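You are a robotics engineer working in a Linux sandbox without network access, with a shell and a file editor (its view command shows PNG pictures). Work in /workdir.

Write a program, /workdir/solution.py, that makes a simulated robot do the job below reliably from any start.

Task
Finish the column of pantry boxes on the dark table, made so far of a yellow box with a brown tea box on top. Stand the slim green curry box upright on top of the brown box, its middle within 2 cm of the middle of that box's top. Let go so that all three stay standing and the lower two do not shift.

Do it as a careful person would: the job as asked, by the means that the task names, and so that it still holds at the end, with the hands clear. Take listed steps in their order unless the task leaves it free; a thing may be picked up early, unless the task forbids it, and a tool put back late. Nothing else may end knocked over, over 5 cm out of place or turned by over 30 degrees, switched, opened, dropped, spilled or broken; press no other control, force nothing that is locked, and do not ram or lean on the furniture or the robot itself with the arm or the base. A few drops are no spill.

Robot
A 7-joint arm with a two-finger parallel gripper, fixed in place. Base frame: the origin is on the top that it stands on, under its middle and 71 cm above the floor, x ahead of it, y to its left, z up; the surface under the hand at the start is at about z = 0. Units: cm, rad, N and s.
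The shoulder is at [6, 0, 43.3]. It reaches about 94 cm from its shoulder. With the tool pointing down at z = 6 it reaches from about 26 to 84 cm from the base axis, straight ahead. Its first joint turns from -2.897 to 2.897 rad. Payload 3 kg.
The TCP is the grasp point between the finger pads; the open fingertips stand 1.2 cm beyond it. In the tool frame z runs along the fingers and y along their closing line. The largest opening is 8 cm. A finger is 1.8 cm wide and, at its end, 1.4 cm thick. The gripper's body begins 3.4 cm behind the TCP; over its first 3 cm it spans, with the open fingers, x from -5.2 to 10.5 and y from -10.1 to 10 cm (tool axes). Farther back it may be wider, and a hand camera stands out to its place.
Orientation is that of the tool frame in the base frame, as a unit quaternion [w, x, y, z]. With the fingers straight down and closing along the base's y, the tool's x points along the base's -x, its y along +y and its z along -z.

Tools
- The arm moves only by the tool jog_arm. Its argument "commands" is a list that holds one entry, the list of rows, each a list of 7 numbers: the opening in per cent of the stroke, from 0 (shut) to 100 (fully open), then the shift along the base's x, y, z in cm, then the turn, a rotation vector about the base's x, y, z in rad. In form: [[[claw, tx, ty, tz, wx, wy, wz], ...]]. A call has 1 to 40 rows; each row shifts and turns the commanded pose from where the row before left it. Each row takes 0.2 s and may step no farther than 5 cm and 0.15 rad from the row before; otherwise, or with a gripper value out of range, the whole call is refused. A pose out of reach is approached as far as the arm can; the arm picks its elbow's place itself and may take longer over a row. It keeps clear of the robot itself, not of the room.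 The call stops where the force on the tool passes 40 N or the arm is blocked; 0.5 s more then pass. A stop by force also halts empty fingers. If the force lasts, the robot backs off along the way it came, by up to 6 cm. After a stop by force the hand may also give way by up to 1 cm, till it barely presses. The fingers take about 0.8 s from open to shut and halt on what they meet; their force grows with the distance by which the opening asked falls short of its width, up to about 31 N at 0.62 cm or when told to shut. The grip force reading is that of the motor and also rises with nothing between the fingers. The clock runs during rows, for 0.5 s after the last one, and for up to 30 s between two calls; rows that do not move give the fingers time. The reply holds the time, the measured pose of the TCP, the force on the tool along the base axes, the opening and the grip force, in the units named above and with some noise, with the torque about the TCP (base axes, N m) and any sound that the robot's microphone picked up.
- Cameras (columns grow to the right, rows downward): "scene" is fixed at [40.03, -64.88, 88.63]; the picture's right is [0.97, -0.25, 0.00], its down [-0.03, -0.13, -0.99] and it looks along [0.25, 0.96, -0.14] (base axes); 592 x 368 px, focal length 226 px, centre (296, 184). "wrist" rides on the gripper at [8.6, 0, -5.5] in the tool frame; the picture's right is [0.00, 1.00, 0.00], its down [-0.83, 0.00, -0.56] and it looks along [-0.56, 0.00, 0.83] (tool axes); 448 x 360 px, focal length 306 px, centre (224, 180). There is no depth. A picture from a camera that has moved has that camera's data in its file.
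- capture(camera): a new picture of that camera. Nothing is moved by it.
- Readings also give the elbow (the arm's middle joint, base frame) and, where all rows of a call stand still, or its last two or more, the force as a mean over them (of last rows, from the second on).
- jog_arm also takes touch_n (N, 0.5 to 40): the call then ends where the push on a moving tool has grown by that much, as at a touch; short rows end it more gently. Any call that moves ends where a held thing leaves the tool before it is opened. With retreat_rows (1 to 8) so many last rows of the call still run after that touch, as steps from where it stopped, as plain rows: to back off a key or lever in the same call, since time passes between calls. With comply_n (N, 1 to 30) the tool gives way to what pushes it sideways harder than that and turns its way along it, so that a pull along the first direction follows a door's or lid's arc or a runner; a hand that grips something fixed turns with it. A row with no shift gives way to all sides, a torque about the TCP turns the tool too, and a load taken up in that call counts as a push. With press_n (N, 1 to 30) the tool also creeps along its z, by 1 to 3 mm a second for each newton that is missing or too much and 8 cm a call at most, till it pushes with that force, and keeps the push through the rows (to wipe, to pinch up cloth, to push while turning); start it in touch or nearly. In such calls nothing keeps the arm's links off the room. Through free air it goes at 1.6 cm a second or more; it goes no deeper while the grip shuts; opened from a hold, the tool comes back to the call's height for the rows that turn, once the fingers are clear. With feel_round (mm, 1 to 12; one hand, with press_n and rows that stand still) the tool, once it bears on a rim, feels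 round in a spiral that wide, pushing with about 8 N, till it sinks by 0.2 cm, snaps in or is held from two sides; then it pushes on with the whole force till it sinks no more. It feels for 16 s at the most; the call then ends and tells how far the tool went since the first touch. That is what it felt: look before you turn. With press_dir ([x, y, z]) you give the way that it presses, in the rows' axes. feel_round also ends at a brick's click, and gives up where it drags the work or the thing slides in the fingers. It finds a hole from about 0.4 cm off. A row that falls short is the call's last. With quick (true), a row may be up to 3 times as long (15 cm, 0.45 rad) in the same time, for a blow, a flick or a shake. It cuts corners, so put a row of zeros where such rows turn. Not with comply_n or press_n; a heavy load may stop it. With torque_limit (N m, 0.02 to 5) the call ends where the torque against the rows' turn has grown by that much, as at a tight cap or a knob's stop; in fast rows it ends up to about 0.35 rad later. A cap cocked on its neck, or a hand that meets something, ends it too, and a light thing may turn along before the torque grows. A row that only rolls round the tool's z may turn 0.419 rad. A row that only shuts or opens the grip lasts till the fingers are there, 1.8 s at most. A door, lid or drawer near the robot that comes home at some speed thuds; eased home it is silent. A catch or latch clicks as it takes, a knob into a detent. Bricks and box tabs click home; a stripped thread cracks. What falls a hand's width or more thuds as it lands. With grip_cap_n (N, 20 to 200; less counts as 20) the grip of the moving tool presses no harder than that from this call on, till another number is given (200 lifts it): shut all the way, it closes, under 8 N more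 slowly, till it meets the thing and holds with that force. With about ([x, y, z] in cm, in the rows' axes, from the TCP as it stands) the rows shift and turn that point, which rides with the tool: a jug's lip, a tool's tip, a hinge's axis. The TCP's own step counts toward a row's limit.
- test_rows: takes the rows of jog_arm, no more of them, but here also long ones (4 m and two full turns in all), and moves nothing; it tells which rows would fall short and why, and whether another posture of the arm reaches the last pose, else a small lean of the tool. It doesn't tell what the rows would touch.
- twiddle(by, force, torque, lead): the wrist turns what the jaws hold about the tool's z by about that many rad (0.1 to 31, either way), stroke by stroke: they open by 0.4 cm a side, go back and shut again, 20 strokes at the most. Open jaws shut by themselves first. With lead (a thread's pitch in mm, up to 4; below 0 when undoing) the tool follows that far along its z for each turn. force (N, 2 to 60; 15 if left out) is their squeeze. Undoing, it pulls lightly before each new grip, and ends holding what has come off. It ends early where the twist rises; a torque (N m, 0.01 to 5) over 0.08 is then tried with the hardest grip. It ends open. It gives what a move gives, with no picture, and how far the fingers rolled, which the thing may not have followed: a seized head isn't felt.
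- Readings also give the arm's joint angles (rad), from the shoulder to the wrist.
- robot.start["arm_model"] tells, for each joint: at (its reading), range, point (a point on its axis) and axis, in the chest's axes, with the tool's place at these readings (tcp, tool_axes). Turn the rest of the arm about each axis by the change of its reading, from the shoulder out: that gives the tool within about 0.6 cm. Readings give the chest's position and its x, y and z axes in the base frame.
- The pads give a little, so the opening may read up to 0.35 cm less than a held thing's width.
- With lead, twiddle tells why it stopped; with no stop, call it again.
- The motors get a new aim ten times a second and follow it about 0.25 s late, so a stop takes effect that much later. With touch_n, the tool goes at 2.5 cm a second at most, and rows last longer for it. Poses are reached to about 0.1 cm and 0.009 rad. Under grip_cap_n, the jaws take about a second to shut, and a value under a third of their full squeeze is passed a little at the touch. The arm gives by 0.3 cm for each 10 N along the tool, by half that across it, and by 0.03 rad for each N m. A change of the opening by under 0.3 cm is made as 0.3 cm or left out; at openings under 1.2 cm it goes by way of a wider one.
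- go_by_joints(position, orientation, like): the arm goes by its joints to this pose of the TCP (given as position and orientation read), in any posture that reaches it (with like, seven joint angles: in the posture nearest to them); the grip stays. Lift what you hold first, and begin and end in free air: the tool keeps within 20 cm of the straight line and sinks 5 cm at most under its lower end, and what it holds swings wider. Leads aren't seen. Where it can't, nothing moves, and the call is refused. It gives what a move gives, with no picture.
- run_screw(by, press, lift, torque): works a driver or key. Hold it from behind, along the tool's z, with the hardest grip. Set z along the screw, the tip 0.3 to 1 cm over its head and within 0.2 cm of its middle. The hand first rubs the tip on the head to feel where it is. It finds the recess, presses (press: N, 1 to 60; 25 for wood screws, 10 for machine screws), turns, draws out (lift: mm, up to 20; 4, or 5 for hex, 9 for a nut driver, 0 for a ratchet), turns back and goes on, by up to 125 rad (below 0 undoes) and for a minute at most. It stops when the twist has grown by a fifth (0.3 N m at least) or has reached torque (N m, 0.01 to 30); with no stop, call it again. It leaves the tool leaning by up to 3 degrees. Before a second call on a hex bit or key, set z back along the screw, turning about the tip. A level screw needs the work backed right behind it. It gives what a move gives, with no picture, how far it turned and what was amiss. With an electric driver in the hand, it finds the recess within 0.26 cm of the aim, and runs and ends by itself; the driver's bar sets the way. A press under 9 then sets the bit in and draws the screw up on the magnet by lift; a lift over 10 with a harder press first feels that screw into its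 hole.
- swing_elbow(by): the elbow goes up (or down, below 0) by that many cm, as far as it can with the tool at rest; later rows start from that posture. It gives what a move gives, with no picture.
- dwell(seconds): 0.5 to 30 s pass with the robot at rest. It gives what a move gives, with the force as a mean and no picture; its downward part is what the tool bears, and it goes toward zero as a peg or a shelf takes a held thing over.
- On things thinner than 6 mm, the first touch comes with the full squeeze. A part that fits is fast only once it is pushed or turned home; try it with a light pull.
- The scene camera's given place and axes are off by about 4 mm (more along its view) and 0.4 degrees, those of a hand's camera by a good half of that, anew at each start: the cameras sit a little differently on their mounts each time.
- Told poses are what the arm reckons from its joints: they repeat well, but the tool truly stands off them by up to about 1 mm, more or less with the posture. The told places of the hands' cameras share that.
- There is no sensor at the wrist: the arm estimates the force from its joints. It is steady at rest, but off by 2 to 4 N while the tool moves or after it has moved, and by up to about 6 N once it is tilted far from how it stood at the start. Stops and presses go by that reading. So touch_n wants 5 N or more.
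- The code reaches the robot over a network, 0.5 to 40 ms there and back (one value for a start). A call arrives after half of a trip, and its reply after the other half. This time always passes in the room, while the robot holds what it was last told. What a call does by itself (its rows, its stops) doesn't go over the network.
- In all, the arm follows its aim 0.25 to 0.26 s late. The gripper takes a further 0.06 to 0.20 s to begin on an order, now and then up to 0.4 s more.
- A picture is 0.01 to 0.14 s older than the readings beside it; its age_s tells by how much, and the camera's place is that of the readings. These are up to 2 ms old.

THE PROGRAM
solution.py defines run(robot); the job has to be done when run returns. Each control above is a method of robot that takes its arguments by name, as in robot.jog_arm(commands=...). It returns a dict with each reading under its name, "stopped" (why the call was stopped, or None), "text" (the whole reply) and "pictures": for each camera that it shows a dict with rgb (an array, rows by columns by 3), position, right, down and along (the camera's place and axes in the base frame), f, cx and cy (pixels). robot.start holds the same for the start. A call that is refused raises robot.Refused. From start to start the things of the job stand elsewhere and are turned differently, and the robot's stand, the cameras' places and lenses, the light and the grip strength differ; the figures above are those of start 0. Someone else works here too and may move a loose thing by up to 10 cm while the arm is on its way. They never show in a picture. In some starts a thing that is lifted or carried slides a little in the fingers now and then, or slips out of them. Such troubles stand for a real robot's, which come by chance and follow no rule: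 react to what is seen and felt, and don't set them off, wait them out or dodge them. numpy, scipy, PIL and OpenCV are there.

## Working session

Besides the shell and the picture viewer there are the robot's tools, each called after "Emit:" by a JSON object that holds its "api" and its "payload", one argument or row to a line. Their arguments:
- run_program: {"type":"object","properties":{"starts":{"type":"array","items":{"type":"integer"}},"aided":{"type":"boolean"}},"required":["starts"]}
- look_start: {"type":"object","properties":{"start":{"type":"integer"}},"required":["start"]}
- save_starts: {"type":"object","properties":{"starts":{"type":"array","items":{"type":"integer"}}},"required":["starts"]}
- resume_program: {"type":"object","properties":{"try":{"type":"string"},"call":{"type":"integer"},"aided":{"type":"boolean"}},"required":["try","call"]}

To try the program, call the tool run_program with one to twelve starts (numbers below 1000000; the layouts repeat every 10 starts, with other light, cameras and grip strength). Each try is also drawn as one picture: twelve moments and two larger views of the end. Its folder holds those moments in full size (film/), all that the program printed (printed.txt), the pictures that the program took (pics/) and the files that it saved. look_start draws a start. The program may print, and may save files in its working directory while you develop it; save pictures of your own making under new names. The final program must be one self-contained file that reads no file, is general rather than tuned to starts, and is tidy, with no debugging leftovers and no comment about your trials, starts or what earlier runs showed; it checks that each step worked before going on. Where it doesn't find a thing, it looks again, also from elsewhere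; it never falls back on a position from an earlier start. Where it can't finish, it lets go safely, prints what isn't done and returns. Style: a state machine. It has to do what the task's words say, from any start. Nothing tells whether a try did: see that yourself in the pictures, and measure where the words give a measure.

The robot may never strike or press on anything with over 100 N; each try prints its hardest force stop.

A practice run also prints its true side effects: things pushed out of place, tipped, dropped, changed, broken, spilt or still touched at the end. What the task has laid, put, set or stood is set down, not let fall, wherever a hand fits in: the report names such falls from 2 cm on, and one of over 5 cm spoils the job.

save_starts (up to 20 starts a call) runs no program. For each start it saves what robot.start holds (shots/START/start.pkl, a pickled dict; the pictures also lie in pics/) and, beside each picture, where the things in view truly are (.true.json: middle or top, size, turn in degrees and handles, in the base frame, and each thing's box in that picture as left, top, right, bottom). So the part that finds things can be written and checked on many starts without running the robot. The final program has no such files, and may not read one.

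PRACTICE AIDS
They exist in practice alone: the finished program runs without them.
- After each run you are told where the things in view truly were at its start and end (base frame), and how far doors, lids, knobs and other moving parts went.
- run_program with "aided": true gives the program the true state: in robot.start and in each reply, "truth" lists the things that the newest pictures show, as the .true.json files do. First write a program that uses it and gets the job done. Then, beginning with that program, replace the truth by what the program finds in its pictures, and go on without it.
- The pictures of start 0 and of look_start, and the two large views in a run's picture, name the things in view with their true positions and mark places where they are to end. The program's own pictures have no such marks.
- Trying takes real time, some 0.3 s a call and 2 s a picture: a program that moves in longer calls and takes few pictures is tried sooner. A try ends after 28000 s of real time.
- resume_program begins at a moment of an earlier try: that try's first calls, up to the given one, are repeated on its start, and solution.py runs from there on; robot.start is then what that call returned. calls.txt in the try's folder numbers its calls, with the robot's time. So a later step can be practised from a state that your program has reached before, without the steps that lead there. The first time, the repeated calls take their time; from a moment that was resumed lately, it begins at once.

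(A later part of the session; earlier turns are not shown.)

Emit:
{"api": "run_program", "payload": {
  "starts": [211,212,213,214,215,216,217,218,219,220,221,222]
}}

```text
start 211: the program ran to its end; ended at 33 s after 24 calls; force stops 0; side effects: curry tipped; picture: runs/023_start211/film.png
truly, at the start (base frame, cm): curry roux box middle [21.9, 56.7, 8.0], turned 180.0 degrees; roasted tea box middle [30.0, 50.0, 21.0], turned 180.0 degrees
truly, at the end (base frame, cm): curry roux box middle [9.1, 65.0, 2.0], turned -97.0 degrees; roasted tea box middle [30.0, 50.0, 21.0], turned 180.0 degrees
truly, parts that move: dumpling press leaf turns from 0 (shut) to 180 (open) degrees: -0 at the start, -0 to -0 on the way, -0 at the end; rice cooker start key slides from 0 (shut) to 2 (open) mm: -0 at the start, -0 to -0 on the way, -0 at the end
The curry box slipped out of the fingers.
Not done: the curry box is not standing on the column, because it lies on its side.

start 212: the program ran to its end; ended at 47 s after 30 calls; force stops 0; side effects: none; picture: runs/023_start212/film.png
truly, at the start (base frame, cm): curry roux box middle [26.1, 74.9, 8.0], turned 180.0 degrees; roasted tea box middle [30.0, 50.0, 21.0], turned 180.0 degrees
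truly, at the end (base frame, cm): curry roux box middle [30.2, 50.1, 35.0], turned 180.0 degrees; roasted tea box middle [30.0, 50.0, 21.0], turned -180.0 degrees
truly, parts that move: dumpling press leaf turns from 0 (shut) to 180 (open) degrees: -0 at the start, -0 to -0 on the way, -0 at the end
Done: the curry box stands on the brown box, 0.2 cm from the middle of its top.

start 213: the program ran to its end; ended at 45 s after 30 calls; force stops 0; side effects: none; picture: runs/023_start213/film.png
truly, at the start (base frame, cm): curry roux box middle [22.7, 62.3, 8.0], turned 180.0 degrees; roasted tea box middle [30.0, 50.0, 21.0], turned 180.0 degrees
truly, at the end (base frame, cm): curry roux box middle [30.2, 49.9, 35.0], turned 180.0 degrees; roasted tea box middle [30.0, 50.0, 21.0], turned 180.0 degrees
truly, parts that move: dumpling press leaf turns from 0 (shut) to 180 (open) degrees: -0 at the start, -0 to -0 on the way, -0 at the end; rice cooker start key slides from 0 (shut) to 2 (open) mm: -0 at the start, -0 to -0 on the way, -0 at the end
Done: the curry box stands on the brown box, 0.1 cm from the middle of its top.

start 214: the program ran to its end; ended at 44 s after 30 calls; force stops 0; side effects: none; picture: runs/023_start214/film.png
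truly, at the start (base frame, cm): curry roux box middle [19.5, 64.5, 8.0], turned 180.0 degrees; roasted tea box middle [30.0, 50.0, 21.0], turned 180.0 degrees; sencha tin middle [-30.7, 50.7, 78.5], turned 81.0 degrees; sencha tin middle [-30.7, 59.1, 78.5], turned 66.0 degrees
truly, at the end (base frame, cm): curry roux box middle [30.1, 49.9, 35.0], turned -180.0 degrees; roasted tea box middle [30.0, 50.0, 21.0], turned 180.0 degrees
truly, parts that move: dumpling press leaf turns from 0 (shut) to 180 (open) degrees: -0 at the start, -0 to -0 on the way, -0 at the end; rice cooker start key slides from 0 (shut) to 2 (open) mm: -0 at the start, -0 to -0 on the way, -0 at the end
Done: the curry box stands on the brown box, 0.1 cm from the middle of its top.

start 215: the program ran to its end; ended at 45 s after 30 calls; force stops 0; side effects: none; picture: runs/023_start215/film.png
truly, at the start (base frame, cm): curry roux box middle [18.6, 67.2, 8.0], turned 180.0 degrees; roasted tea box middle [25.0, 50.0, 21.0], turned 180.0 degrees
truly, at the end (base frame, cm): curry roux box middle [25.0, 49.9, 35.0], turned 180.0 degrees; roasted tea box middle [25.0, 50.1, 21.0], turned 180.0 degrees
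truly, parts that move: hot water unlock key slides from 0 (shut) to 2 (open) mm: -0 at the start, -0 to -0 on the way, -0 at the end; hot water key slides from 0 (shut) to 2 (open) mm: -0 at the start, -0 to -0 on the way, -0 at the end; dumpling press leaf turns from 0 (shut) to 180 (open) degrees: -0 at the start, -0 to -0 on the way, -0 at the end; rice cooker start key slides from 0 (shut) to 2 (open) mm: -0 at the start, -0 to -0 on the way, -0 at the end
Done: the curry box stands on the brown box, 0.2 cm from the middle of its top.

start 216: the program ran to its end; ended at 85 s after 61 calls; force stops 0; side effects: curry tipped; curry on the floor; picture: runs/023_start216/film.png
truly, at the start (base frame, cm): curry roux box middle [18.8, 60.9, 8.0], turned 180.0 degrees; roasted tea box middle [30.0, 50.0, 21.0], turned 180.0 degrees
truly, at the end (base frame, cm): roasted tea box middle [30.0, 50.0, 21.0], turned 180.0 degrees; casserole lid middle [37.0, -12.0, 9.8], turned 180.0 degrees
truly, parts that move: hot water unlock key slides from 0 (shut) to 2 (open) mm: -0 at the start, -0 to -0 on the way, -0 at the end; hot water key slides from 0 (shut) to 2 (open) mm: -0 at the start, -0 to -0 on the way, -0 at the end; rice cooker start key slides from 0 (shut) to 2 (open) mm: -0 at the start, -0 to -0 on the way, -0 at the end; dumpling press leaf turns from 0 (shut) to 180 (open) degrees: -0 at the start, -0 to -0 on the way, -0 at the end; rice cooker cancel key slides from 0 (shut) to 2 (open) mm: -0 at the start, -0 to -0 on the way, -0 at the end; hot water pot lid turns from 0 (shut) to 85 (open) degrees: -0 at the start, -0 to -0 on the way, -0 at the end
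The curry box slipped out of the fingers.
Not done: the curry box is not standing on the column, because the curry box cannot be found.

start 217: the program ran to its end; ended at 54 s after 35 calls; force stops 0; side effects: none; picture: runs/023_start217/film.png
truly, at the start (base frame, cm): curry roux box middle [25.5, 61.5, 8.0], turned 180.0 degrees; roasted tea box middle [25.0, 50.0, 21.0], turned 180.0 degrees; rice cooker start key middle [-18.6, 45.2, 16.8], slid to -0.0 (shut 0.0, open 0.2); rice cooker cancel key middle [-18.6, 34.8, 16.8], slid to -0.0 (shut 0.0, open 0.2); rice cooker lid middle [-31.9, 40.0, 18.4], turned to -0.0 degrees (shut 0.0, open 88.0); hot water unlock key middle [-21.2, 70.8, 24.3], slid to -0.0 (shut 0.0, open 0.2); hot water key middle [-21.2, 75.2, 24.3], slid to -0.0 (shut 0.0, open 0.2); hot water pot lid middle [-34.3, 73.0, 25.5], turned to -0.0 degrees (shut 0.0, open 85.0); rice cooker middle [-29.0, 40.0, 8.3], turned 90.0 degrees
truly, at the end (base frame, cm): curry roux box middle [25.0, 50.1, 35.0], turned 179.0 degrees; roasted tea box middle [25.0, 50.0, 21.0], turned 180.0 degrees
truly, parts that move: rice cooker start key slides from 0 (shut) to 2 (open) mm: -0 at the start, -0 to -0 on the way, -0 at the end; rice cooker cancel key slides from 0 (shut) to 2 (open) mm: -0 at the start, -0 to -0 on the way, -0 at the end; rice cooker lid turns from 0 (shut) to 88 (open) degrees: -0 at the start, -0 to -0 on the way, -0 at the end; hot water unlock key slides from 0 (shut) to 2 (open) mm: -0 at the start, -0 to -0 on the way, -0 at the end; hot water key slides from 0 (shut) to 2 (open) mm: -0 at the start, -0 to -0 on the way, -0 at the end; hot water pot lid turns from 0 (shut) to 85 (open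) degrees: -0 at the start, -0 to -0 on the way, -0 at the end; dumpling press leaf turns from 0 (shut) to 180 (open) degrees: -0 at the start, -0 to -0 on the way, -0 at the end
Done: the curry box stands on the brown box, 0.1 cm from the middle of its top.

start 218: the program ran to its end; ended at 39 s after 26 calls; force stops 0; side effects: curry tipped; picture: runs/023_start218/film.png
truly, at the start (base frame, cm): curry roux box middle [21.8, 68.7, 8.0], turned 180.0 degrees; roasted tea box middle [30.0, 50.0, 21.0], turned 180.0 degrees
truly, at the end (base frame, cm): curry roux box middle [29.9, 66.5, 1.4], turned -180.0 degrees; roasted tea box middle [30.0, 50.0, 21.0], turned 180.0 degrees
truly, parts that move: dumpling press leaf turns from 0 (shut) to 180 (open) degrees: -0 at the start, -0 to -0 on the way, -0 at the end
The curry box slipped out of the fingers.
Not done: the curry box is not standing on the column, because it lies on its side.

start 219: the program ran to its end; ended at 73 s after 51 calls; force stops 0; side effects: none; picture: runs/023_start219/film.png
truly, at the start (base frame, cm): curry roux box middle [31.1, 68.0, 8.0], turned 180.0 degrees; roasted tea box middle [30.0, 50.0, 21.0], turned 180.0 degrees
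truly, at the end (base frame, cm): curry roux box middle [29.9, 49.9, 35.0], turned 180.0 degrees; roasted tea box middle [30.0, 50.0, 21.0], turned 180.0 degrees
truly, parts that move: dumpling press leaf turns from 0 (shut) to 180 (open) degrees: -0 at the start, -0 to -0 on the way, -0 at the end
The curry box has slid in the fingers.
Done: the curry box stands on the brown box, 0.3 cm from the middle of its top.

start 220: the program ran to its end; ended at 34 s after 24 calls; force stops 0; side effects: curry tipped; picture: runs/023_start220/film.png
truly, at the start (base frame, cm): curry roux box middle [12.0, 65.2, 8.0], turned 180.0 degrees; roasted tea box middle [25.0, 50.0, 21.0], turned 180.0 degrees
truly, at the end (base frame, cm): curry roux box middle [26.4, 65.1, 4.0], turned -2.0 degrees; roasted tea box middle [25.0, 50.0, 21.0], turned 180.0 degrees
truly, parts that move: dumpling press leaf turns from 0 (shut) to 180 (open) degrees: -0 at the start, -0 to -0 on the way, -0 at the end; rice cooker start key slides from 0 (shut) to 2 (open) mm: -0 at the start, -0 to -0 on the way, -0 at the end
The curry box slipped out of the fingers.
Not done: the curry box is not standing on the column, because it lies on its side.

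start 221: the program ran to its end; ended at 92 s after 68 calls; force stops 0; side effects: curry tipped; picture: runs/023_start221/film.png
truly, at the start (base frame, cm): curry roux box middle [21.9, 56.7, 8.0], turned 180.0 degrees; roasted tea box middle [30.0, 50.0, 21.0], turned 180.0 degrees
truly, at the end (base frame, cm): curry roux box middle [15.5, 58.7, 4.0], turned -5.0 degrees; roasted tea box middle [30.0, 50.0, 21.0], turned 180.0 degrees
truly, parts that move: dumpling press leaf turns from 0 (shut) to 180 (open) degrees: -0 at the start, -0 to -0 on the way, -0 at the end; rice cooker start key slides from 0 (shut) to 2 (open) mm: -0 at the start, -0 to -0 on the way, -0 at the end
The curry box has slid in the fingers.
The curry box has slid in the fingers.
The curry box slipped out of the fingers.
Not done: the curry box is not standing on the column, because it lies on its side.

start 222: the program ran to its end; ended at 69 s after 48 calls; force stops 0; side effects: none; picture: runs/023_start222/film.png
truly, at the start (base frame, cm): curry roux box middle [26.1, 74.9, 8.0], turned 180.0 degrees; roasted tea box middle [30.0, 50.0, 21.0], turned 180.0 degrees
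truly, at the end (base frame, cm): curry roux box middle [30.2, 50.0, 35.0], turned 180.0 degrees; roasted tea box middle [30.0, 50.0, 21.0], turned 180.0 degrees
truly, parts that move: dumpling press leaf turns from 0 (shut) to 180 (open) degrees: -0 at the start, -0 to -0 on the way, -0 at the end; hot water key slides from 0 (shut) to 2 (open) mm: -0 at the start, -0 to -0 on the way, -0 at the end; hot water unlock key slides from 0 (shut) to 2 (open) mm: -0 at the start, -0 to -0 on the way, -0 at the end
The curry box slipped out of the fingers.
Done: the curry box stands on the brown box, 0.1 cm from the middle of its top.
```

```bash
cd /workdir && ls && wc -l src/* && cat src/a_base.py
```

```text
dev
pics
runs
shots
solution.py
src
start0
  283 src/a_base.py
  252 src/b_vision.py
  353 src/c_job.py
  888 total
"""Stand the green curry box upright on the brown tea box that tops the column.

The three boxes are found by fitting models of them to the camera pictures. A state machine
(class Job) picks the curry box up, sets it down by touch and checks the outcome of each step.
Lengths are in cm and angles in rad; poses are in the base frame unless said otherwise.
"""
import itertools
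from collections import Counter, namedtuple

import cv2
import numpy as np
from scipy.spatial.transform import Rotation

X, Y, Z = np.eye(3)

# Width, thickness and height of the boxes, and the levels they stand on.
CURRY = np.array([8.0, 2.8, 16.0])
TEA = np.array([7.5, 6.0, 12.0])
BARLEY = np.array([11.0, 6.0, 15.0])
TABLE = 0.0
COLUMN_TOP = TABLE + BARLEY[2] + TEA[2]

DOWN = np.diag([-1.0, 1.0, -1.0])
STROKE = 8.0
CAMERA_AT = np.array([8.6, 0.0, -5.5])
CAMERA_LEAN = np.radians(34.0)
CAMERA_ALONG = np.array([-np.sin(CAMERA_LEAN), 0.0, np.cos(CAMERA_LEAN)])

# Postures that lead the forearm out from behind the robot's own mast.
ROUND_THE_MAST = np.array([[0.51, -1.38, 1.14, 2.33, 0.83, 1.47, 1.76],
                           [1.40, -0.86, 0.74, 1.86, 0.48, 2.02, 1.74],
                           [1.97, -1.10, 0.37, 1.57, 0.55, 1.91, 1.61],
                           [1.22, -0.56, -0.06, 0.85, 0.55, 1.68, 1.43],
                           [0.90, -0.10, 0.20, 1.80, 0.03, 1.45, 1.10]])


class Trouble(Exception):
    """The job cannot be finished."""


class Dropped(Exception):
    """The curry box is no longer between the fingers."""


# ---------------------------------------------------------------- geometry

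def turn(vector):
    return Rotation.from_rotvec(vector).as_matrix()


def turn_between(a, b):
    return Rotation.from_matrix(b @ a.T).as_rotvec()


def unit(v):
    return v / max(np.linalg.norm(v), 1e-9)


def level(v):
    return v * (1, 1, 0)


class Pose:
    """A position p and a rotation matrix R."""

    def __init__(self, p=(0, 0, 0), R=np.eye(3)):
        self.p, self.R = np.array(p, float), np.array(R, float)

    def __matmul__(self, other):
        return Pose(self.p + self.R @ other.p, self.R @ other.R)

    def inverse(self):
        return Pose(-self.R.T @ self.p, self.R.T)

    def shifted(self, by):
        return Pose(self.p + by, self.R)

    def backed(self, by):
        return self.shifted(-by * self.R[:, 2])

    def raised_to(self, z):
        return self.shifted(max(0, z - self.p[2]) * Z)

    def toward(self, other, share):
        return Pose(self.p + share * (other.p - self.p), turn(share * turn_between(self.R, other.R)) @ self.R)

    def to_base(self, points):
        return points @ self.R.T + self.p

    def to_local(self, points):
        return (points - self.p) @ self.R


def sweep(*poses):
    """Poses at close intervals along the straight ways from each pose to the next."""
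    steps = [poses[0]]
    for a, b in zip(poses, poses[1:]):
        n = int(1 + np.linalg.norm(b.p - a.p) / 2 + np.linalg.norm(turn_between(a.R, b.R)) / 0.15)
        steps += [a.toward(b, k / n) for k in range(1, n + 1)]
    return steps


class Box:
    def __init__(self, pose, size):
        self.pose, self.half = pose, np.array(size, float) / 2

    @staticmethod
    def spanning(low, high):
        return Box(Pose(np.add(low, high) / 2), np.subtract(high, low))

    def carried_by(self, frame):
        return Box(frame @ self.pose, 2 * self.half)

    def corners(self):
        return self.pose.to_base(np.array(list(itertools.product((-1, 1), repeat=3))) * self.half)

    def skin(self, step=1.0):
        axes = [np.linspace(-h, h, int(np.ceil(2 * h / step)) + 1) for h in self.half]
        grid = np.stack(np.meshgrid(*axes), -1).reshape(-1, 3)
        return self.pose.to_base(grid[np.isclose(np.abs(grid), self.half).any(1)])

    def distance(self, points):
        out = np.abs(self.pose.to_local(points)) - self.half
        return np.linalg.norm(np.maximum(out, 0), axis=-1) + np.minimum(out.max(-1), 0)


def clearance(points, poses, obstacles):
    """Least distance from the obstacles of points that ride with the tool through these poses."""
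    points = np.vstack([pose.to_base(points) for pose in poses])
    return min((box.distance(points).min() for box in obstacles), default=np.inf)


def apart(a, b):
    """How far the corners of the curry box lie apart in two poses."""
    return np.linalg.norm(Box(a, CURRY).corners() - Box(b, CURRY).corners(), axis=1).max()


# ---------------------------------------------------------------- the arm

# Points on the outside of the gripper's body, its camera and the last link, in the tool frame.
HAND = np.vstack([Box.spanning(*span).skin(1.3) for span in (
    ((-2.0, -10.3, -6.0), (2.0, 10.3, -3.4)),
    ((-2.6, -10.4, -13.0), (2.6, 10.4, -6.0)),
    ((-3.2, -6.0, -13.0), (3.2, 6.0, -7.0)),
    ((-5.3, -2.0, -9.2), (-2.0, 2.0, -4.8)),
    ((2.0, -0.8, -10.5), (8.0, 0.8, -7.2)),
    ((7.6, -1.6, -9.2), (11.4, 1.6, -5.3)),
    ((-3.5, -9.2, -16.3), (3.5, 0.0, -11.5)))]
    + [[4.4 * np.cos(a), 4.4 * np.sin(a), z] for a in np.arange(0, 6.28, 0.3) for z in np.arange(-11.3, -28, -2)])


def fingers(gap):
    return [Box(Pose((0, side * (gap + thick) / 2, z)), (wide, thick, long))
            for side in (-1, 1) for wide, thick, z, long in ((1.8, 1.4, 0.1, 2.2), (2.1, 2.6, -2.3, 2.6))]


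def finger_points(gap):
    return np.vstack([part.skin() for part in fingers(gap)])


def pointing(heading, lean=0.0):
    """Fingers down, leant about their closing line with the camera going up, then turned about the vertical."""
    return turn(heading * Z) @ turn(lean * Y) @ DOWN


def lookout(target, distance, heading, slant):
    """The tool pose from which the wrist camera looks at the target, slanted that much from straight down."""
    R = pointing(heading, CAMERA_LEAN - slant)
    return Pose(target - R @ (CAMERA_AT + distance * CAMERA_ALONG), R)


class Arm:
    def __init__(self, robot):
        self.robot, self.reading = robot, robot.start
        self.claw = 100.0
        model, chest = robot.start["arm_model"], np.array(robot.start["chest position"])
        self.zero, self.limits = np.array(model["at"]), np.array(model["range"])
        self.points = np.array(model["point"]) + chest
        self.axes = np.array([unit(np.array(axis)) for axis in model["axis"]])
        self.tool = Pose(model["tcp"] + chest, Rotation.from_matrix(np.transpose(model["tool_axes"])).as_matrix())

    @property
    def pose(self):
        w, x, y, z = self.reading["orientation"]
        return Pose(self.reading["position"], Rotation.from_quat([x, y, z, w]).as_matrix())

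    @property
    def joints(self):
        return np.array(self.reading["joint angles"])

    @property
    def gap(self):
        return self.reading["finger_gap"]

    def forward(self, joints):
        """The tool pose, and a point and an axis for each joint."""
        p, R, points, axes = np.zeros(3), np.eye(3), [], []
        for point, axis, spin in zip(self.points, self.axes, turn(self.axes * (joints - self.zero)[:, None])):
            points.append(p + R @ point)
            axes.append(R @ axis)
            p, R = p + R @ (point - spin @ point), R @ spin
        return Pose(p, R) @ self.tool, np.array(points), np.array(axes)

    def posture(self, pose, seed):
        """Joint angles near the seed that reach the pose well inside their ranges, or None."""
        low, high = self.limits[:, 0] + 0.15, self.limits[:, 1] - 0.15
        low[3] = 0.6
        joints = np.clip(seed, low, high)
        for _ in range(50):
            tool, points, axes = self.forward(joints)
            error = np.r_[(pose.p - tool.p) / 30, turn_between(tool.R, pose.R)]
            if np.linalg.norm(error) < 3e-3:
                return joints
            J = np.vstack([np.cross(axes, tool.p - points).T / 30, axes.T])
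            room = np.clip(np.minimum(joints - low, high - joints) / 0.5, 0.05, 1) * (1, 1, 0.3, 1, 1, 1, 1)
            step = room * (J.T @ np.linalg.solve((J * room) @ J.T + 1e-3 * np.eye(6), error))
            joints = np.clip(joints + step * min(1, 0.3 / np.abs(step).max()), low, high)
        return None

    def postures(self, poses, obstacles):
        """One elbow-up posture after the other through the poses, the forearm clear of the obstacles; or None."""
        azimuth = np.arctan2(poses[0].p[1], poses[0].p[0])
        roll = azimuth - np.arctan2(poses[0].R[1, 1], poses[0].R[0, 1]) + np.pi / 2
        for wrist in sorted(roll + 2 * np.pi * np.arange(-1, 2), key=lambda a: abs(a - self.limits[6].mean()))[:2]:
            chain = [np.array([azimuth, 0.3, 0.0, 1.7, 0.0, 1.2, wrist])]
            for pose in poses:
                joints = self.posture(pose, chain[-1])
                if joints is None or self.forearm_room(joints, obstacles) < 0.5:
                    break
                chain.append(joints)
            else:
                return chain[1:]
        return None

    def forearm_room(self, joints, obstacles):
        points = self.forward(joints)[1]
        line = np.linspace(points[3], points[5], 8)
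        return min(clearance(line, [Pose()], obstacles), line[:, 2].min() - TABLE - 6) - 6

    def rows(self, poses, step):
        rows, here = [], self.pose
        for pose in poses:
            shift, spin = pose.p - here.p, turn_between(here.R, pose.R)
            n = int(np.ceil(max(0.5, np.linalg.norm(shift) / step, np.linalg.norm(spin) / min(0.14, step / 25))))
            rows += [[self.claw, *(shift / n).tolist(), *(spin / n).tolist()]] * n
            here = pose
        return rows

    def can_follow(self, *poses):
        return "would fall short" not in self.robot.test_rows(commands=[self.rows(poses, 30)[:40]])

    def jog(self, rows, **options):
        """True if all rows ran."""
        for first in range(0, len(rows), 40):
            self.reading = self.robot.jog_arm(commands=[rows[first:first + 40]], **options)
            if self.reading["stopped"] or "out of reach" in self.reading["text"]:
                return False
        return True

    def move(self, *poses, step=3.0, **options):
        """Go straight through the poses, step cm to a row, and come to rest."""
        return self.jog(self.rows(poses + poses[-1:], step), **options)

    def grip(self, gap):
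        self.claw = float(np.clip(100 * gap / STROKE, 0, 100))
        self.jog([[self.claw, 0, 0, 0, 0, 0, 0]] * 2)

    def swing_to(self, joints):
        """Go by the joints, in stages short enough for the way to be known."""
        start = self.joints
        n = int(np.ceil((np.abs(joints - start) / (0.5, 0.5, 0.5, 0.5, 0.5, 0.5, 1.2)).max()))
        for k in range(1, n + 1):
            like = start + (joints - start) * k / n
            tool = self.forward(like)[0]
            x, y, z, w = Rotation.from_matrix(tool.R).as_quat().tolist()
            try:
                self.reading = self.robot.go_by_joints(position=tool.p.tolist(), orientation=[w, x, y, z],
                                                       like=like.tolist())
            except self.robot.Refused:
                return False
            if self.reading["stopped"]:
                return False
        return True
```

```bash
cd /workdir && cat src/c_job.py
```

```text
# ---------------------------------------------------------------- grasps and routes

Grasp = namedtuple("Grasp", "on_box opening width")

CARRY_GAP = 4.5
HOVER = 5.5
TRAVEL_Z = 36.0
AIM = 1.2


def is_upright(pose):
    return pose.R[2, 2] > 0.9


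def upright_at(foot, R):
    """The curry box standing on that spot, facing the way R does."""
    return Pose(foot + Z * CURRY[2] / 2, turn(Z * np.arctan2(-R[0, 1], R[1, 1])))


def top_of(tea):
    return tea.p + Z * TEA[2] / 2


def way_in(tool):
    """From free air to a grasp: high over it, just short of it, and there."""
    near = tool.backed(HOVER)
    return [near.shifted(4 * Z).raised_to(TRAVEL_Z), near, tool]


def away_from(tea, pose):
    away = level(pose.p - tea.p)
    return away / max(np.linalg.norm(away), 5.0)


def upright_grasps(curry, tea):
    """Ways to take the standing box by its broad faces, best first: central, deep, clear of the column."""
    column, options = column_of(tea), []
    for heading, lean, along, depth in itertools.product((0, np.pi), np.radians([0, -15, 15, -30, 30, 45, 60, 70, 80]),
                                                         (0, -1, 1, -2, 2, -2.8, 2.8), (2.8, 2.3, 1.8, 1.3)):
        on_box = Pose(R=turn(Z * heading)) @ Pose((along, 0, CURRY[2] / 2 - depth), pointing(0, lean))
        if lean * along < 0 or clearance(HAND, [on_box], [Box(Pose(), CURRY)]) < 0.55:
            continue
        tool = curry @ on_box
        approach = [tool, tool.backed(HOVER / 2), tool.backed(HOVER), tool.backed(HOVER).shifted(6 * Z)]
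        lifted = [tool.shifted(rise * (Z + 0.15 * away_from(tea, curry))) for rise in (4, 9)]
        hand_room = clearance(HAND, approach + lifted, column)
        # The box tops mirror the lamps unless the camera looks back along the base's x.
        glare = max(0, (tool.R @ CAMERA_ALONG)[0] + 0.3)
        for opening in (8.0, 6.0, 4.6):
            room = min(hand_room, clearance(finger_points(opening), approach, column))
            cost = (2.5 * max(0, 2.0 - room) + 8 * max(0, 1.2 - room) + 2.5 * abs(lean) + 0.7 * abs(along)
                    - 1.2 * depth - 0.4 * opening + glare)
            if room > 0.4:
                options.append((cost, Grasp(on_box, opening, CURRY[1])))
    return [grasp for _, grasp in sorted(options, key=lambda option: option[0])]


def carry_route(tool, hold, goal, tea):
    """Tool poses that take the held box up and beside its goal, to where the camera sees the column's top."""
    above = (goal @ hold.inverse()).shifted(CARRY_GAP * Z)
    side = above.R[:, 1] * np.copysign(11.0, (tool.p - above.p) @ above.R[:, 1])
    for back in range(0, 12, 2):
        beside = above.shifted(side - back * unit(level(above.R[:, 0])))
        ray = beside.to_local(top_of(tea)) - CAMERA_AT
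        if np.arctan2(-ray[0], ray[2]) < CAMERA_LEAN + 0.15:
            break
    load = np.vstack([HAND, Box(hold, CURRY).skin(2.0)])
    for share in (0.35, 0.6, 0.8, 1.0):
        lifted = tool.shifted(share * (above.p[2] - tool.p[2]) * Z + 1.5 * away_from(tea, tool))
        if clearance(load, sweep(lifted, beside), column_of(tea)) > 2.5:
            break
    return [lifted, beside, above]


# ---------------------------------------------------------------- the job

def is_curry(seen):
    return seen is not None and seen.colours > 0.5 and seen.in_view > 0.2


def is_column(seen):
    return seen is not None and seen.in_view > 0.2 and (seen.edges > 0.7 or seen.colours > 0.4)


class Job:
    """The state machine: each state is a method that does one step, checks it and returns the next state."""

    MOST_VISITS = 12

    def __init__(self, robot):
        self.robot, self.arm = robot, Arm(robot)
        self.tea = self.curry = None    # where the two boxes were last seen
        self.grasp = self.goal = None   # how the curry box is taken, and its pose once on the column
        self.hold = None                # its pose in the tool frame, while it is held
        self.visits = Counter()

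    def run(self):
        state = self.survey
        while state:
            self.visits[state.__name__] += 1
            try:
                if self.visits[state.__name__] > self.MOST_VISITS:
                    raise Trouble(f"the step '{state.__name__}' keeps failing")
                state = state()
            except Dropped:
                print("The curry box slipped out of the fingers.")
                state = self.back_off
            except (Trouble, self.robot.Refused) as trouble:
                print(f"Not done: the curry box is not standing on the column, because {trouble}.")
                state = self.let_go()

    # ---- states

    def survey(self):
        """Look over the table till the column and the curry box have both been seen well."""
        spots, self.curry = self.likely_spots(), None
        for attempt in range(16):
            if not spots:
                break
            if not self.look_at(spots.pop(0), 52, np.pi, 0.3, attempt // 2):
                continue
            view = self.view()
            column = find_column(view, self.tea)
            if is_column(column) and column.in_view > 0.8:
                self.tea = column.pose
            curry = find_curry(view, column.pose if is_column(column) else self.tea)
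            if is_curry(curry) and curry.in_view > 0.8:
                self.curry = curry.pose
            if self.tea and self.curry:
                return self.approach if is_upright(self.curry) else self.stand_up
            if attempt < 6:
                spots = ([column.pose.p] * 1 if is_column(column) and not self.tea else []) + (
                    [curry.pose.p] if is_curry(curry) and not self.curry else []) + spots
        raise Trouble("the curry box cannot be found" if self.tea else "the column cannot be found")

    def approach(self):
        """Bring the open fingers round the standing box, looking again on the way."""
        arm = self.arm
        self.grasp, self.goal, joints = self.plan()
        self.travel(joints)
        arm.grip(self.grasp.opening)
        came = []
        for stage in range(2):
            came.append(way_in(self.curry @ self.grasp.on_box)[stage])
            arrived = arm.move(came[-1], step=2.0)
            seen = find_curry(self.view(), self.tea, self.curry)
            if not (arrived and is_curry(seen)) or apart(seen.pose, self.curry) > 1.0:
                print("The curry box is not where it was seen before.")
                arm.move(came[0])
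                return self.survey
            self.curry = seen.pose
        if not arm.move(self.curry @ self.grasp.on_box, step=0.5, touch_n=8):
            arm.move(*reversed(came), step=2.0)
            return self.survey
        return self.take

    def take(self):
        """Shut the fingers and check that they hold the box as planned."""
        self.arm.grip(0)
        planned = self.hold = self.arm.pose.inverse() @ self.curry
        if abs(self.arm.gap - self.grasp.width) < 0.5 and self.check_hold() and apart(self.hold, planned) < 1.5:
            return self.lift
        print("The fingers have not taken the curry box well.")
        self.release()
        return self.survey

    def lift(self):
        """Raise the box off its support and check that it has come along."""
        arm, planned = self.arm, self.hold
        self.haul(arm.pose.shifted(3 * (Z + 0.15 * away_from(self.tea, self.curry))), step=1.0)
        if (not self.check_hold() or apart(self.hold, planned) > 1.2) and self.visits["put_back"] < 3:
            print("The curry box has slid in the fingers.")
            return self.put_back
        return self.place if self.curry.p[2] > COLUMN_TOP else self.carry

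    def carry(self):
        """Take the box up beside the column's top, and see where that is now."""
        lifted, beside, _ = carry_route(self.arm.pose, self.hold, self.goal, self.tea)
        self.haul(lifted, beside, step=2.5)
        view = self.view()
        self.check_hold(view)
        column = find_column(view, self.tea, [Box(self.arm.pose @ self.hold, CURRY)])
        if not is_column(column):
            print("The column is not where it was seen before.")
            self.haul(lifted, step=2.5)
            self.tea = None
            return self.put_back
        self.tea = column.pose
        self.goal = upright_at(top_of(self.tea), self.goal.R)
        return self.place

    def place(self):
        """Set the box down on the middle of the brown box, and let go."""
        self.haul((self.goal @ self.hold.inverse()).raised_to(0).shifted(CARRY_GAP * Z), step=2.0)
        self.set_down(self.goal)
        self.release()
        return self.verify

    def verify(self):
        """Look at the finished column; take the box again if it stands too far off the middle."""
        for attempt in range(3):
            if not self.look_at(top_of(self.tea) + 3 * Z, 38, np.pi - 0.7, 0.65, attempt):
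                continue
            view = self.view()
            curry = find_curry(view, self.tea, self.goal)
            if not (is_curry(curry) and is_upright(curry.pose) and curry.pose.p[2] > COLUMN_TOP):
                continue
            column = find_column(view, self.tea, [Box(curry.pose, CURRY)])
            if is_column(column):
                self.tea = column.pose
            self.curry = curry.pose
            off = np.linalg.norm(level(self.curry.p - self.tea.p))
            if off > AIM and (self.visits["verify"] < 3 or off > 2.0):
                return self.approach
            print(f"Done: the curry box stands on the brown box, {off:.1f} cm from the middle of its top.")
            return None
        return self.survey

    def put_back(self):
        """Stand the box where it came from, so as to take it afresh."""
        self.set_down(self.curry)
        self.release()
        return self.survey

    def back_off(self):
        """Take the empty hand out of the way of a box that has slipped."""
        self.hold = None
        self.arm.grip(self.grasp.opening)
        self.arm.move(self.arm.pose.shifted(6 * Z).raised_to(TRAVEL_Z))
        return self.survey

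    def stand_up(self):
        raise Trouble("it lies on its side")

    def let_go(self):
        """Leave things safe: whatever is held is set down, and the hand is raised."""
        try:
            if self.hold:
                self.set_down(self.curry)
                self.release()
            self.arm.move(self.arm.pose.raised_to(TRAVEL_Z))
        except (Trouble, Dropped, self.robot.Refused) as trouble:
            print(f"The hand could not be cleared: {trouble!r}")

    # ---- looking

    def view(self):
        picture = self.robot.capture(camera="wrist")["pictures"]["wrist"]
        return View(picture, [finger.carried_by(self.arm.pose) for finger in fingers(self.arm.gap)])

    def likely_spots(self):
        """Where to look: where the scene camera sees the boxes, around them, then all over the table."""
        fresh = self.visits["survey"] > 1
        view = View((self.robot.capture(camera="scene") if fresh else self.robot.start)["pictures"]["scene"])
        seen = find_curry(view, self.tea)
        curry, tea = seen.pose if is_curry(seen) else self.curry, self.tea
        if curry and not tea:
            seen = find_column(view, places=PLACES[np.linalg.norm(PLACES - curry.p[:2], axis=1) < 45])
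            tea = seen.pose if seen and seen.edges > 0.7 else None
        known = [pose.p for pose in (curry, tea) if pose]
        spots = [np.mean(known, 0)] + [known[0] + 22 * way for way in (0 * X, Y, -Y, -X)] if known else []
        return spots + [turn(azimuth * Z) @ (62, 0, 10) for azimuth in (1.0, 1.5, 0.5, 0.0, -0.5)]

    def look_at(self, target, distance, heading, slant, variant):
        """Point the wrist camera at the target; each variant prefers another side. False if out of reach."""
        azimuth = np.arctan2(target[1], target[0])
        sides = [(heading, slant), (azimuth, slant + 0.3), (azimuth + np.pi / 2, slant)]
        for heading, tilt in sides[variant % 3:] + sides[:variant % 3]:
            chain = self.arm.postures([lookout(target, distance, heading, tilt).raised_to(COLUMN_TOP + CURRY[2] + 6)], [])
            if chain:
                self.travel(chain[0])
                self.arm.move(self.arm.pose)
                return True
        return False

    def check_hold(self, view=None):
        """Measure how the box sits in the fingers. False if the picture does not tell."""
        seen = find_held(view or self.view(), self.arm.pose, self.hold)
        if seen.colours > 0.4:
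            self.hold = seen.pose
        return seen.colours > 0.4

    # ---- moving

    def obstacles(self):
        return (column_of(self.tea) if self.tea else []) + ([Box(self.curry, CURRY)] if self.curry else [])

    def plan(self):
        """The best grasp with which the arm can do the whole way, the goal, and the posture to begin in."""
        for grasp in upright_grasps(self.curry, self.tea):
            tool, hold = self.curry @ grasp.on_box, grasp.on_box.inverse()
            for R in sorted((self.tea.R @ flip for flip in HALF_TURNS[:2]), key=lambda R: -R[:, 0] @ self.curry.R[:, 0]):
                goal = upright_at(top_of(self.tea), R)
                poses = way_in(tool) + carry_route(tool, hold, goal, self.tea) + [goal @ grasp.on_box]
                chain = self.arm.postures(poses, column_of(self.tea))
                if chain:
                    return grasp, goal, chain[0]
        raise Trouble("the hand cannot get at it")

    def travel(self, joints):
        """Take the empty hand to a posture, over the top of everything."""
        arm = self.arm
        for _ in range(3):
            path = [arm.forward(between)[0] for between in np.linspace(arm.joints, joints, 16)]
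            hand = np.vstack([HAND, finger_points(arm.gap)])
            if clearance(hand, path, self.obstacles()) > 2.5 and min(pose.p[2] for pose in path) > TRAVEL_Z - 4:
                break
            arm.move(arm.pose.shifted(6 * Z))
        if arm.swing_to(joints):
            return
        if self.tea or not all(arm.swing_to(posture) for posture in [*ROUND_THE_MAST, joints]):
            raise Trouble("the arm is blocked")

    def haul(self, *poses, step, touch_n=None):
        """Move with the box in the fingers. True if a touch ended the move."""
        arrived = self.arm.move(*poses, step=step, **({"touch_n": touch_n} if touch_n else {}))
        if self.arm.gap < self.grasp.width - 0.8 or "left the tool" in (self.arm.reading["stopped"] or ""):
            raise Dropped
        if not arrived and not touch_n:
            raise Trouble("the arm cannot go on with it")
        return not arrived

    def set_down(self, goal):
        """Lower the held box to the goal till its support is felt."""
        arm = self.arm
        for _ in range(6):
            self.check_hold()
            tool = goal @ self.hold.inverse()
            height = arm.pose.p[2] - tool.p[2]
            if height > 2.0:
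                touched = self.haul(tool.shifted(height * Z), tool.shifted(1.2 * Z), step=0.4, touch_n=8)
            else:
                touched = self.haul(tool.shifted(height * Z), tool.shifted(-1.2 * Z), step=0.15, touch_n=5)
            if touched:
                self.check_hold()
                if Box(arm.pose @ self.hold, CURRY).corners()[:, 2].min() < goal.p[2] - CURRY[2] / 2 + 0.9:
                    return
        raise Trouble("no support is felt under it")

    def release(self):
        """Open the fingers and draw them off the standing box."""
        arm = self.arm
        arm.grip(self.grasp.opening)
        self.curry, self.hold = arm.pose @ self.hold, None
        high, near, _ = way_in(arm.pose)
        arm.move(near, step=1.0)
        arm.move(high)


def run(robot):
    Job(robot).run()
```

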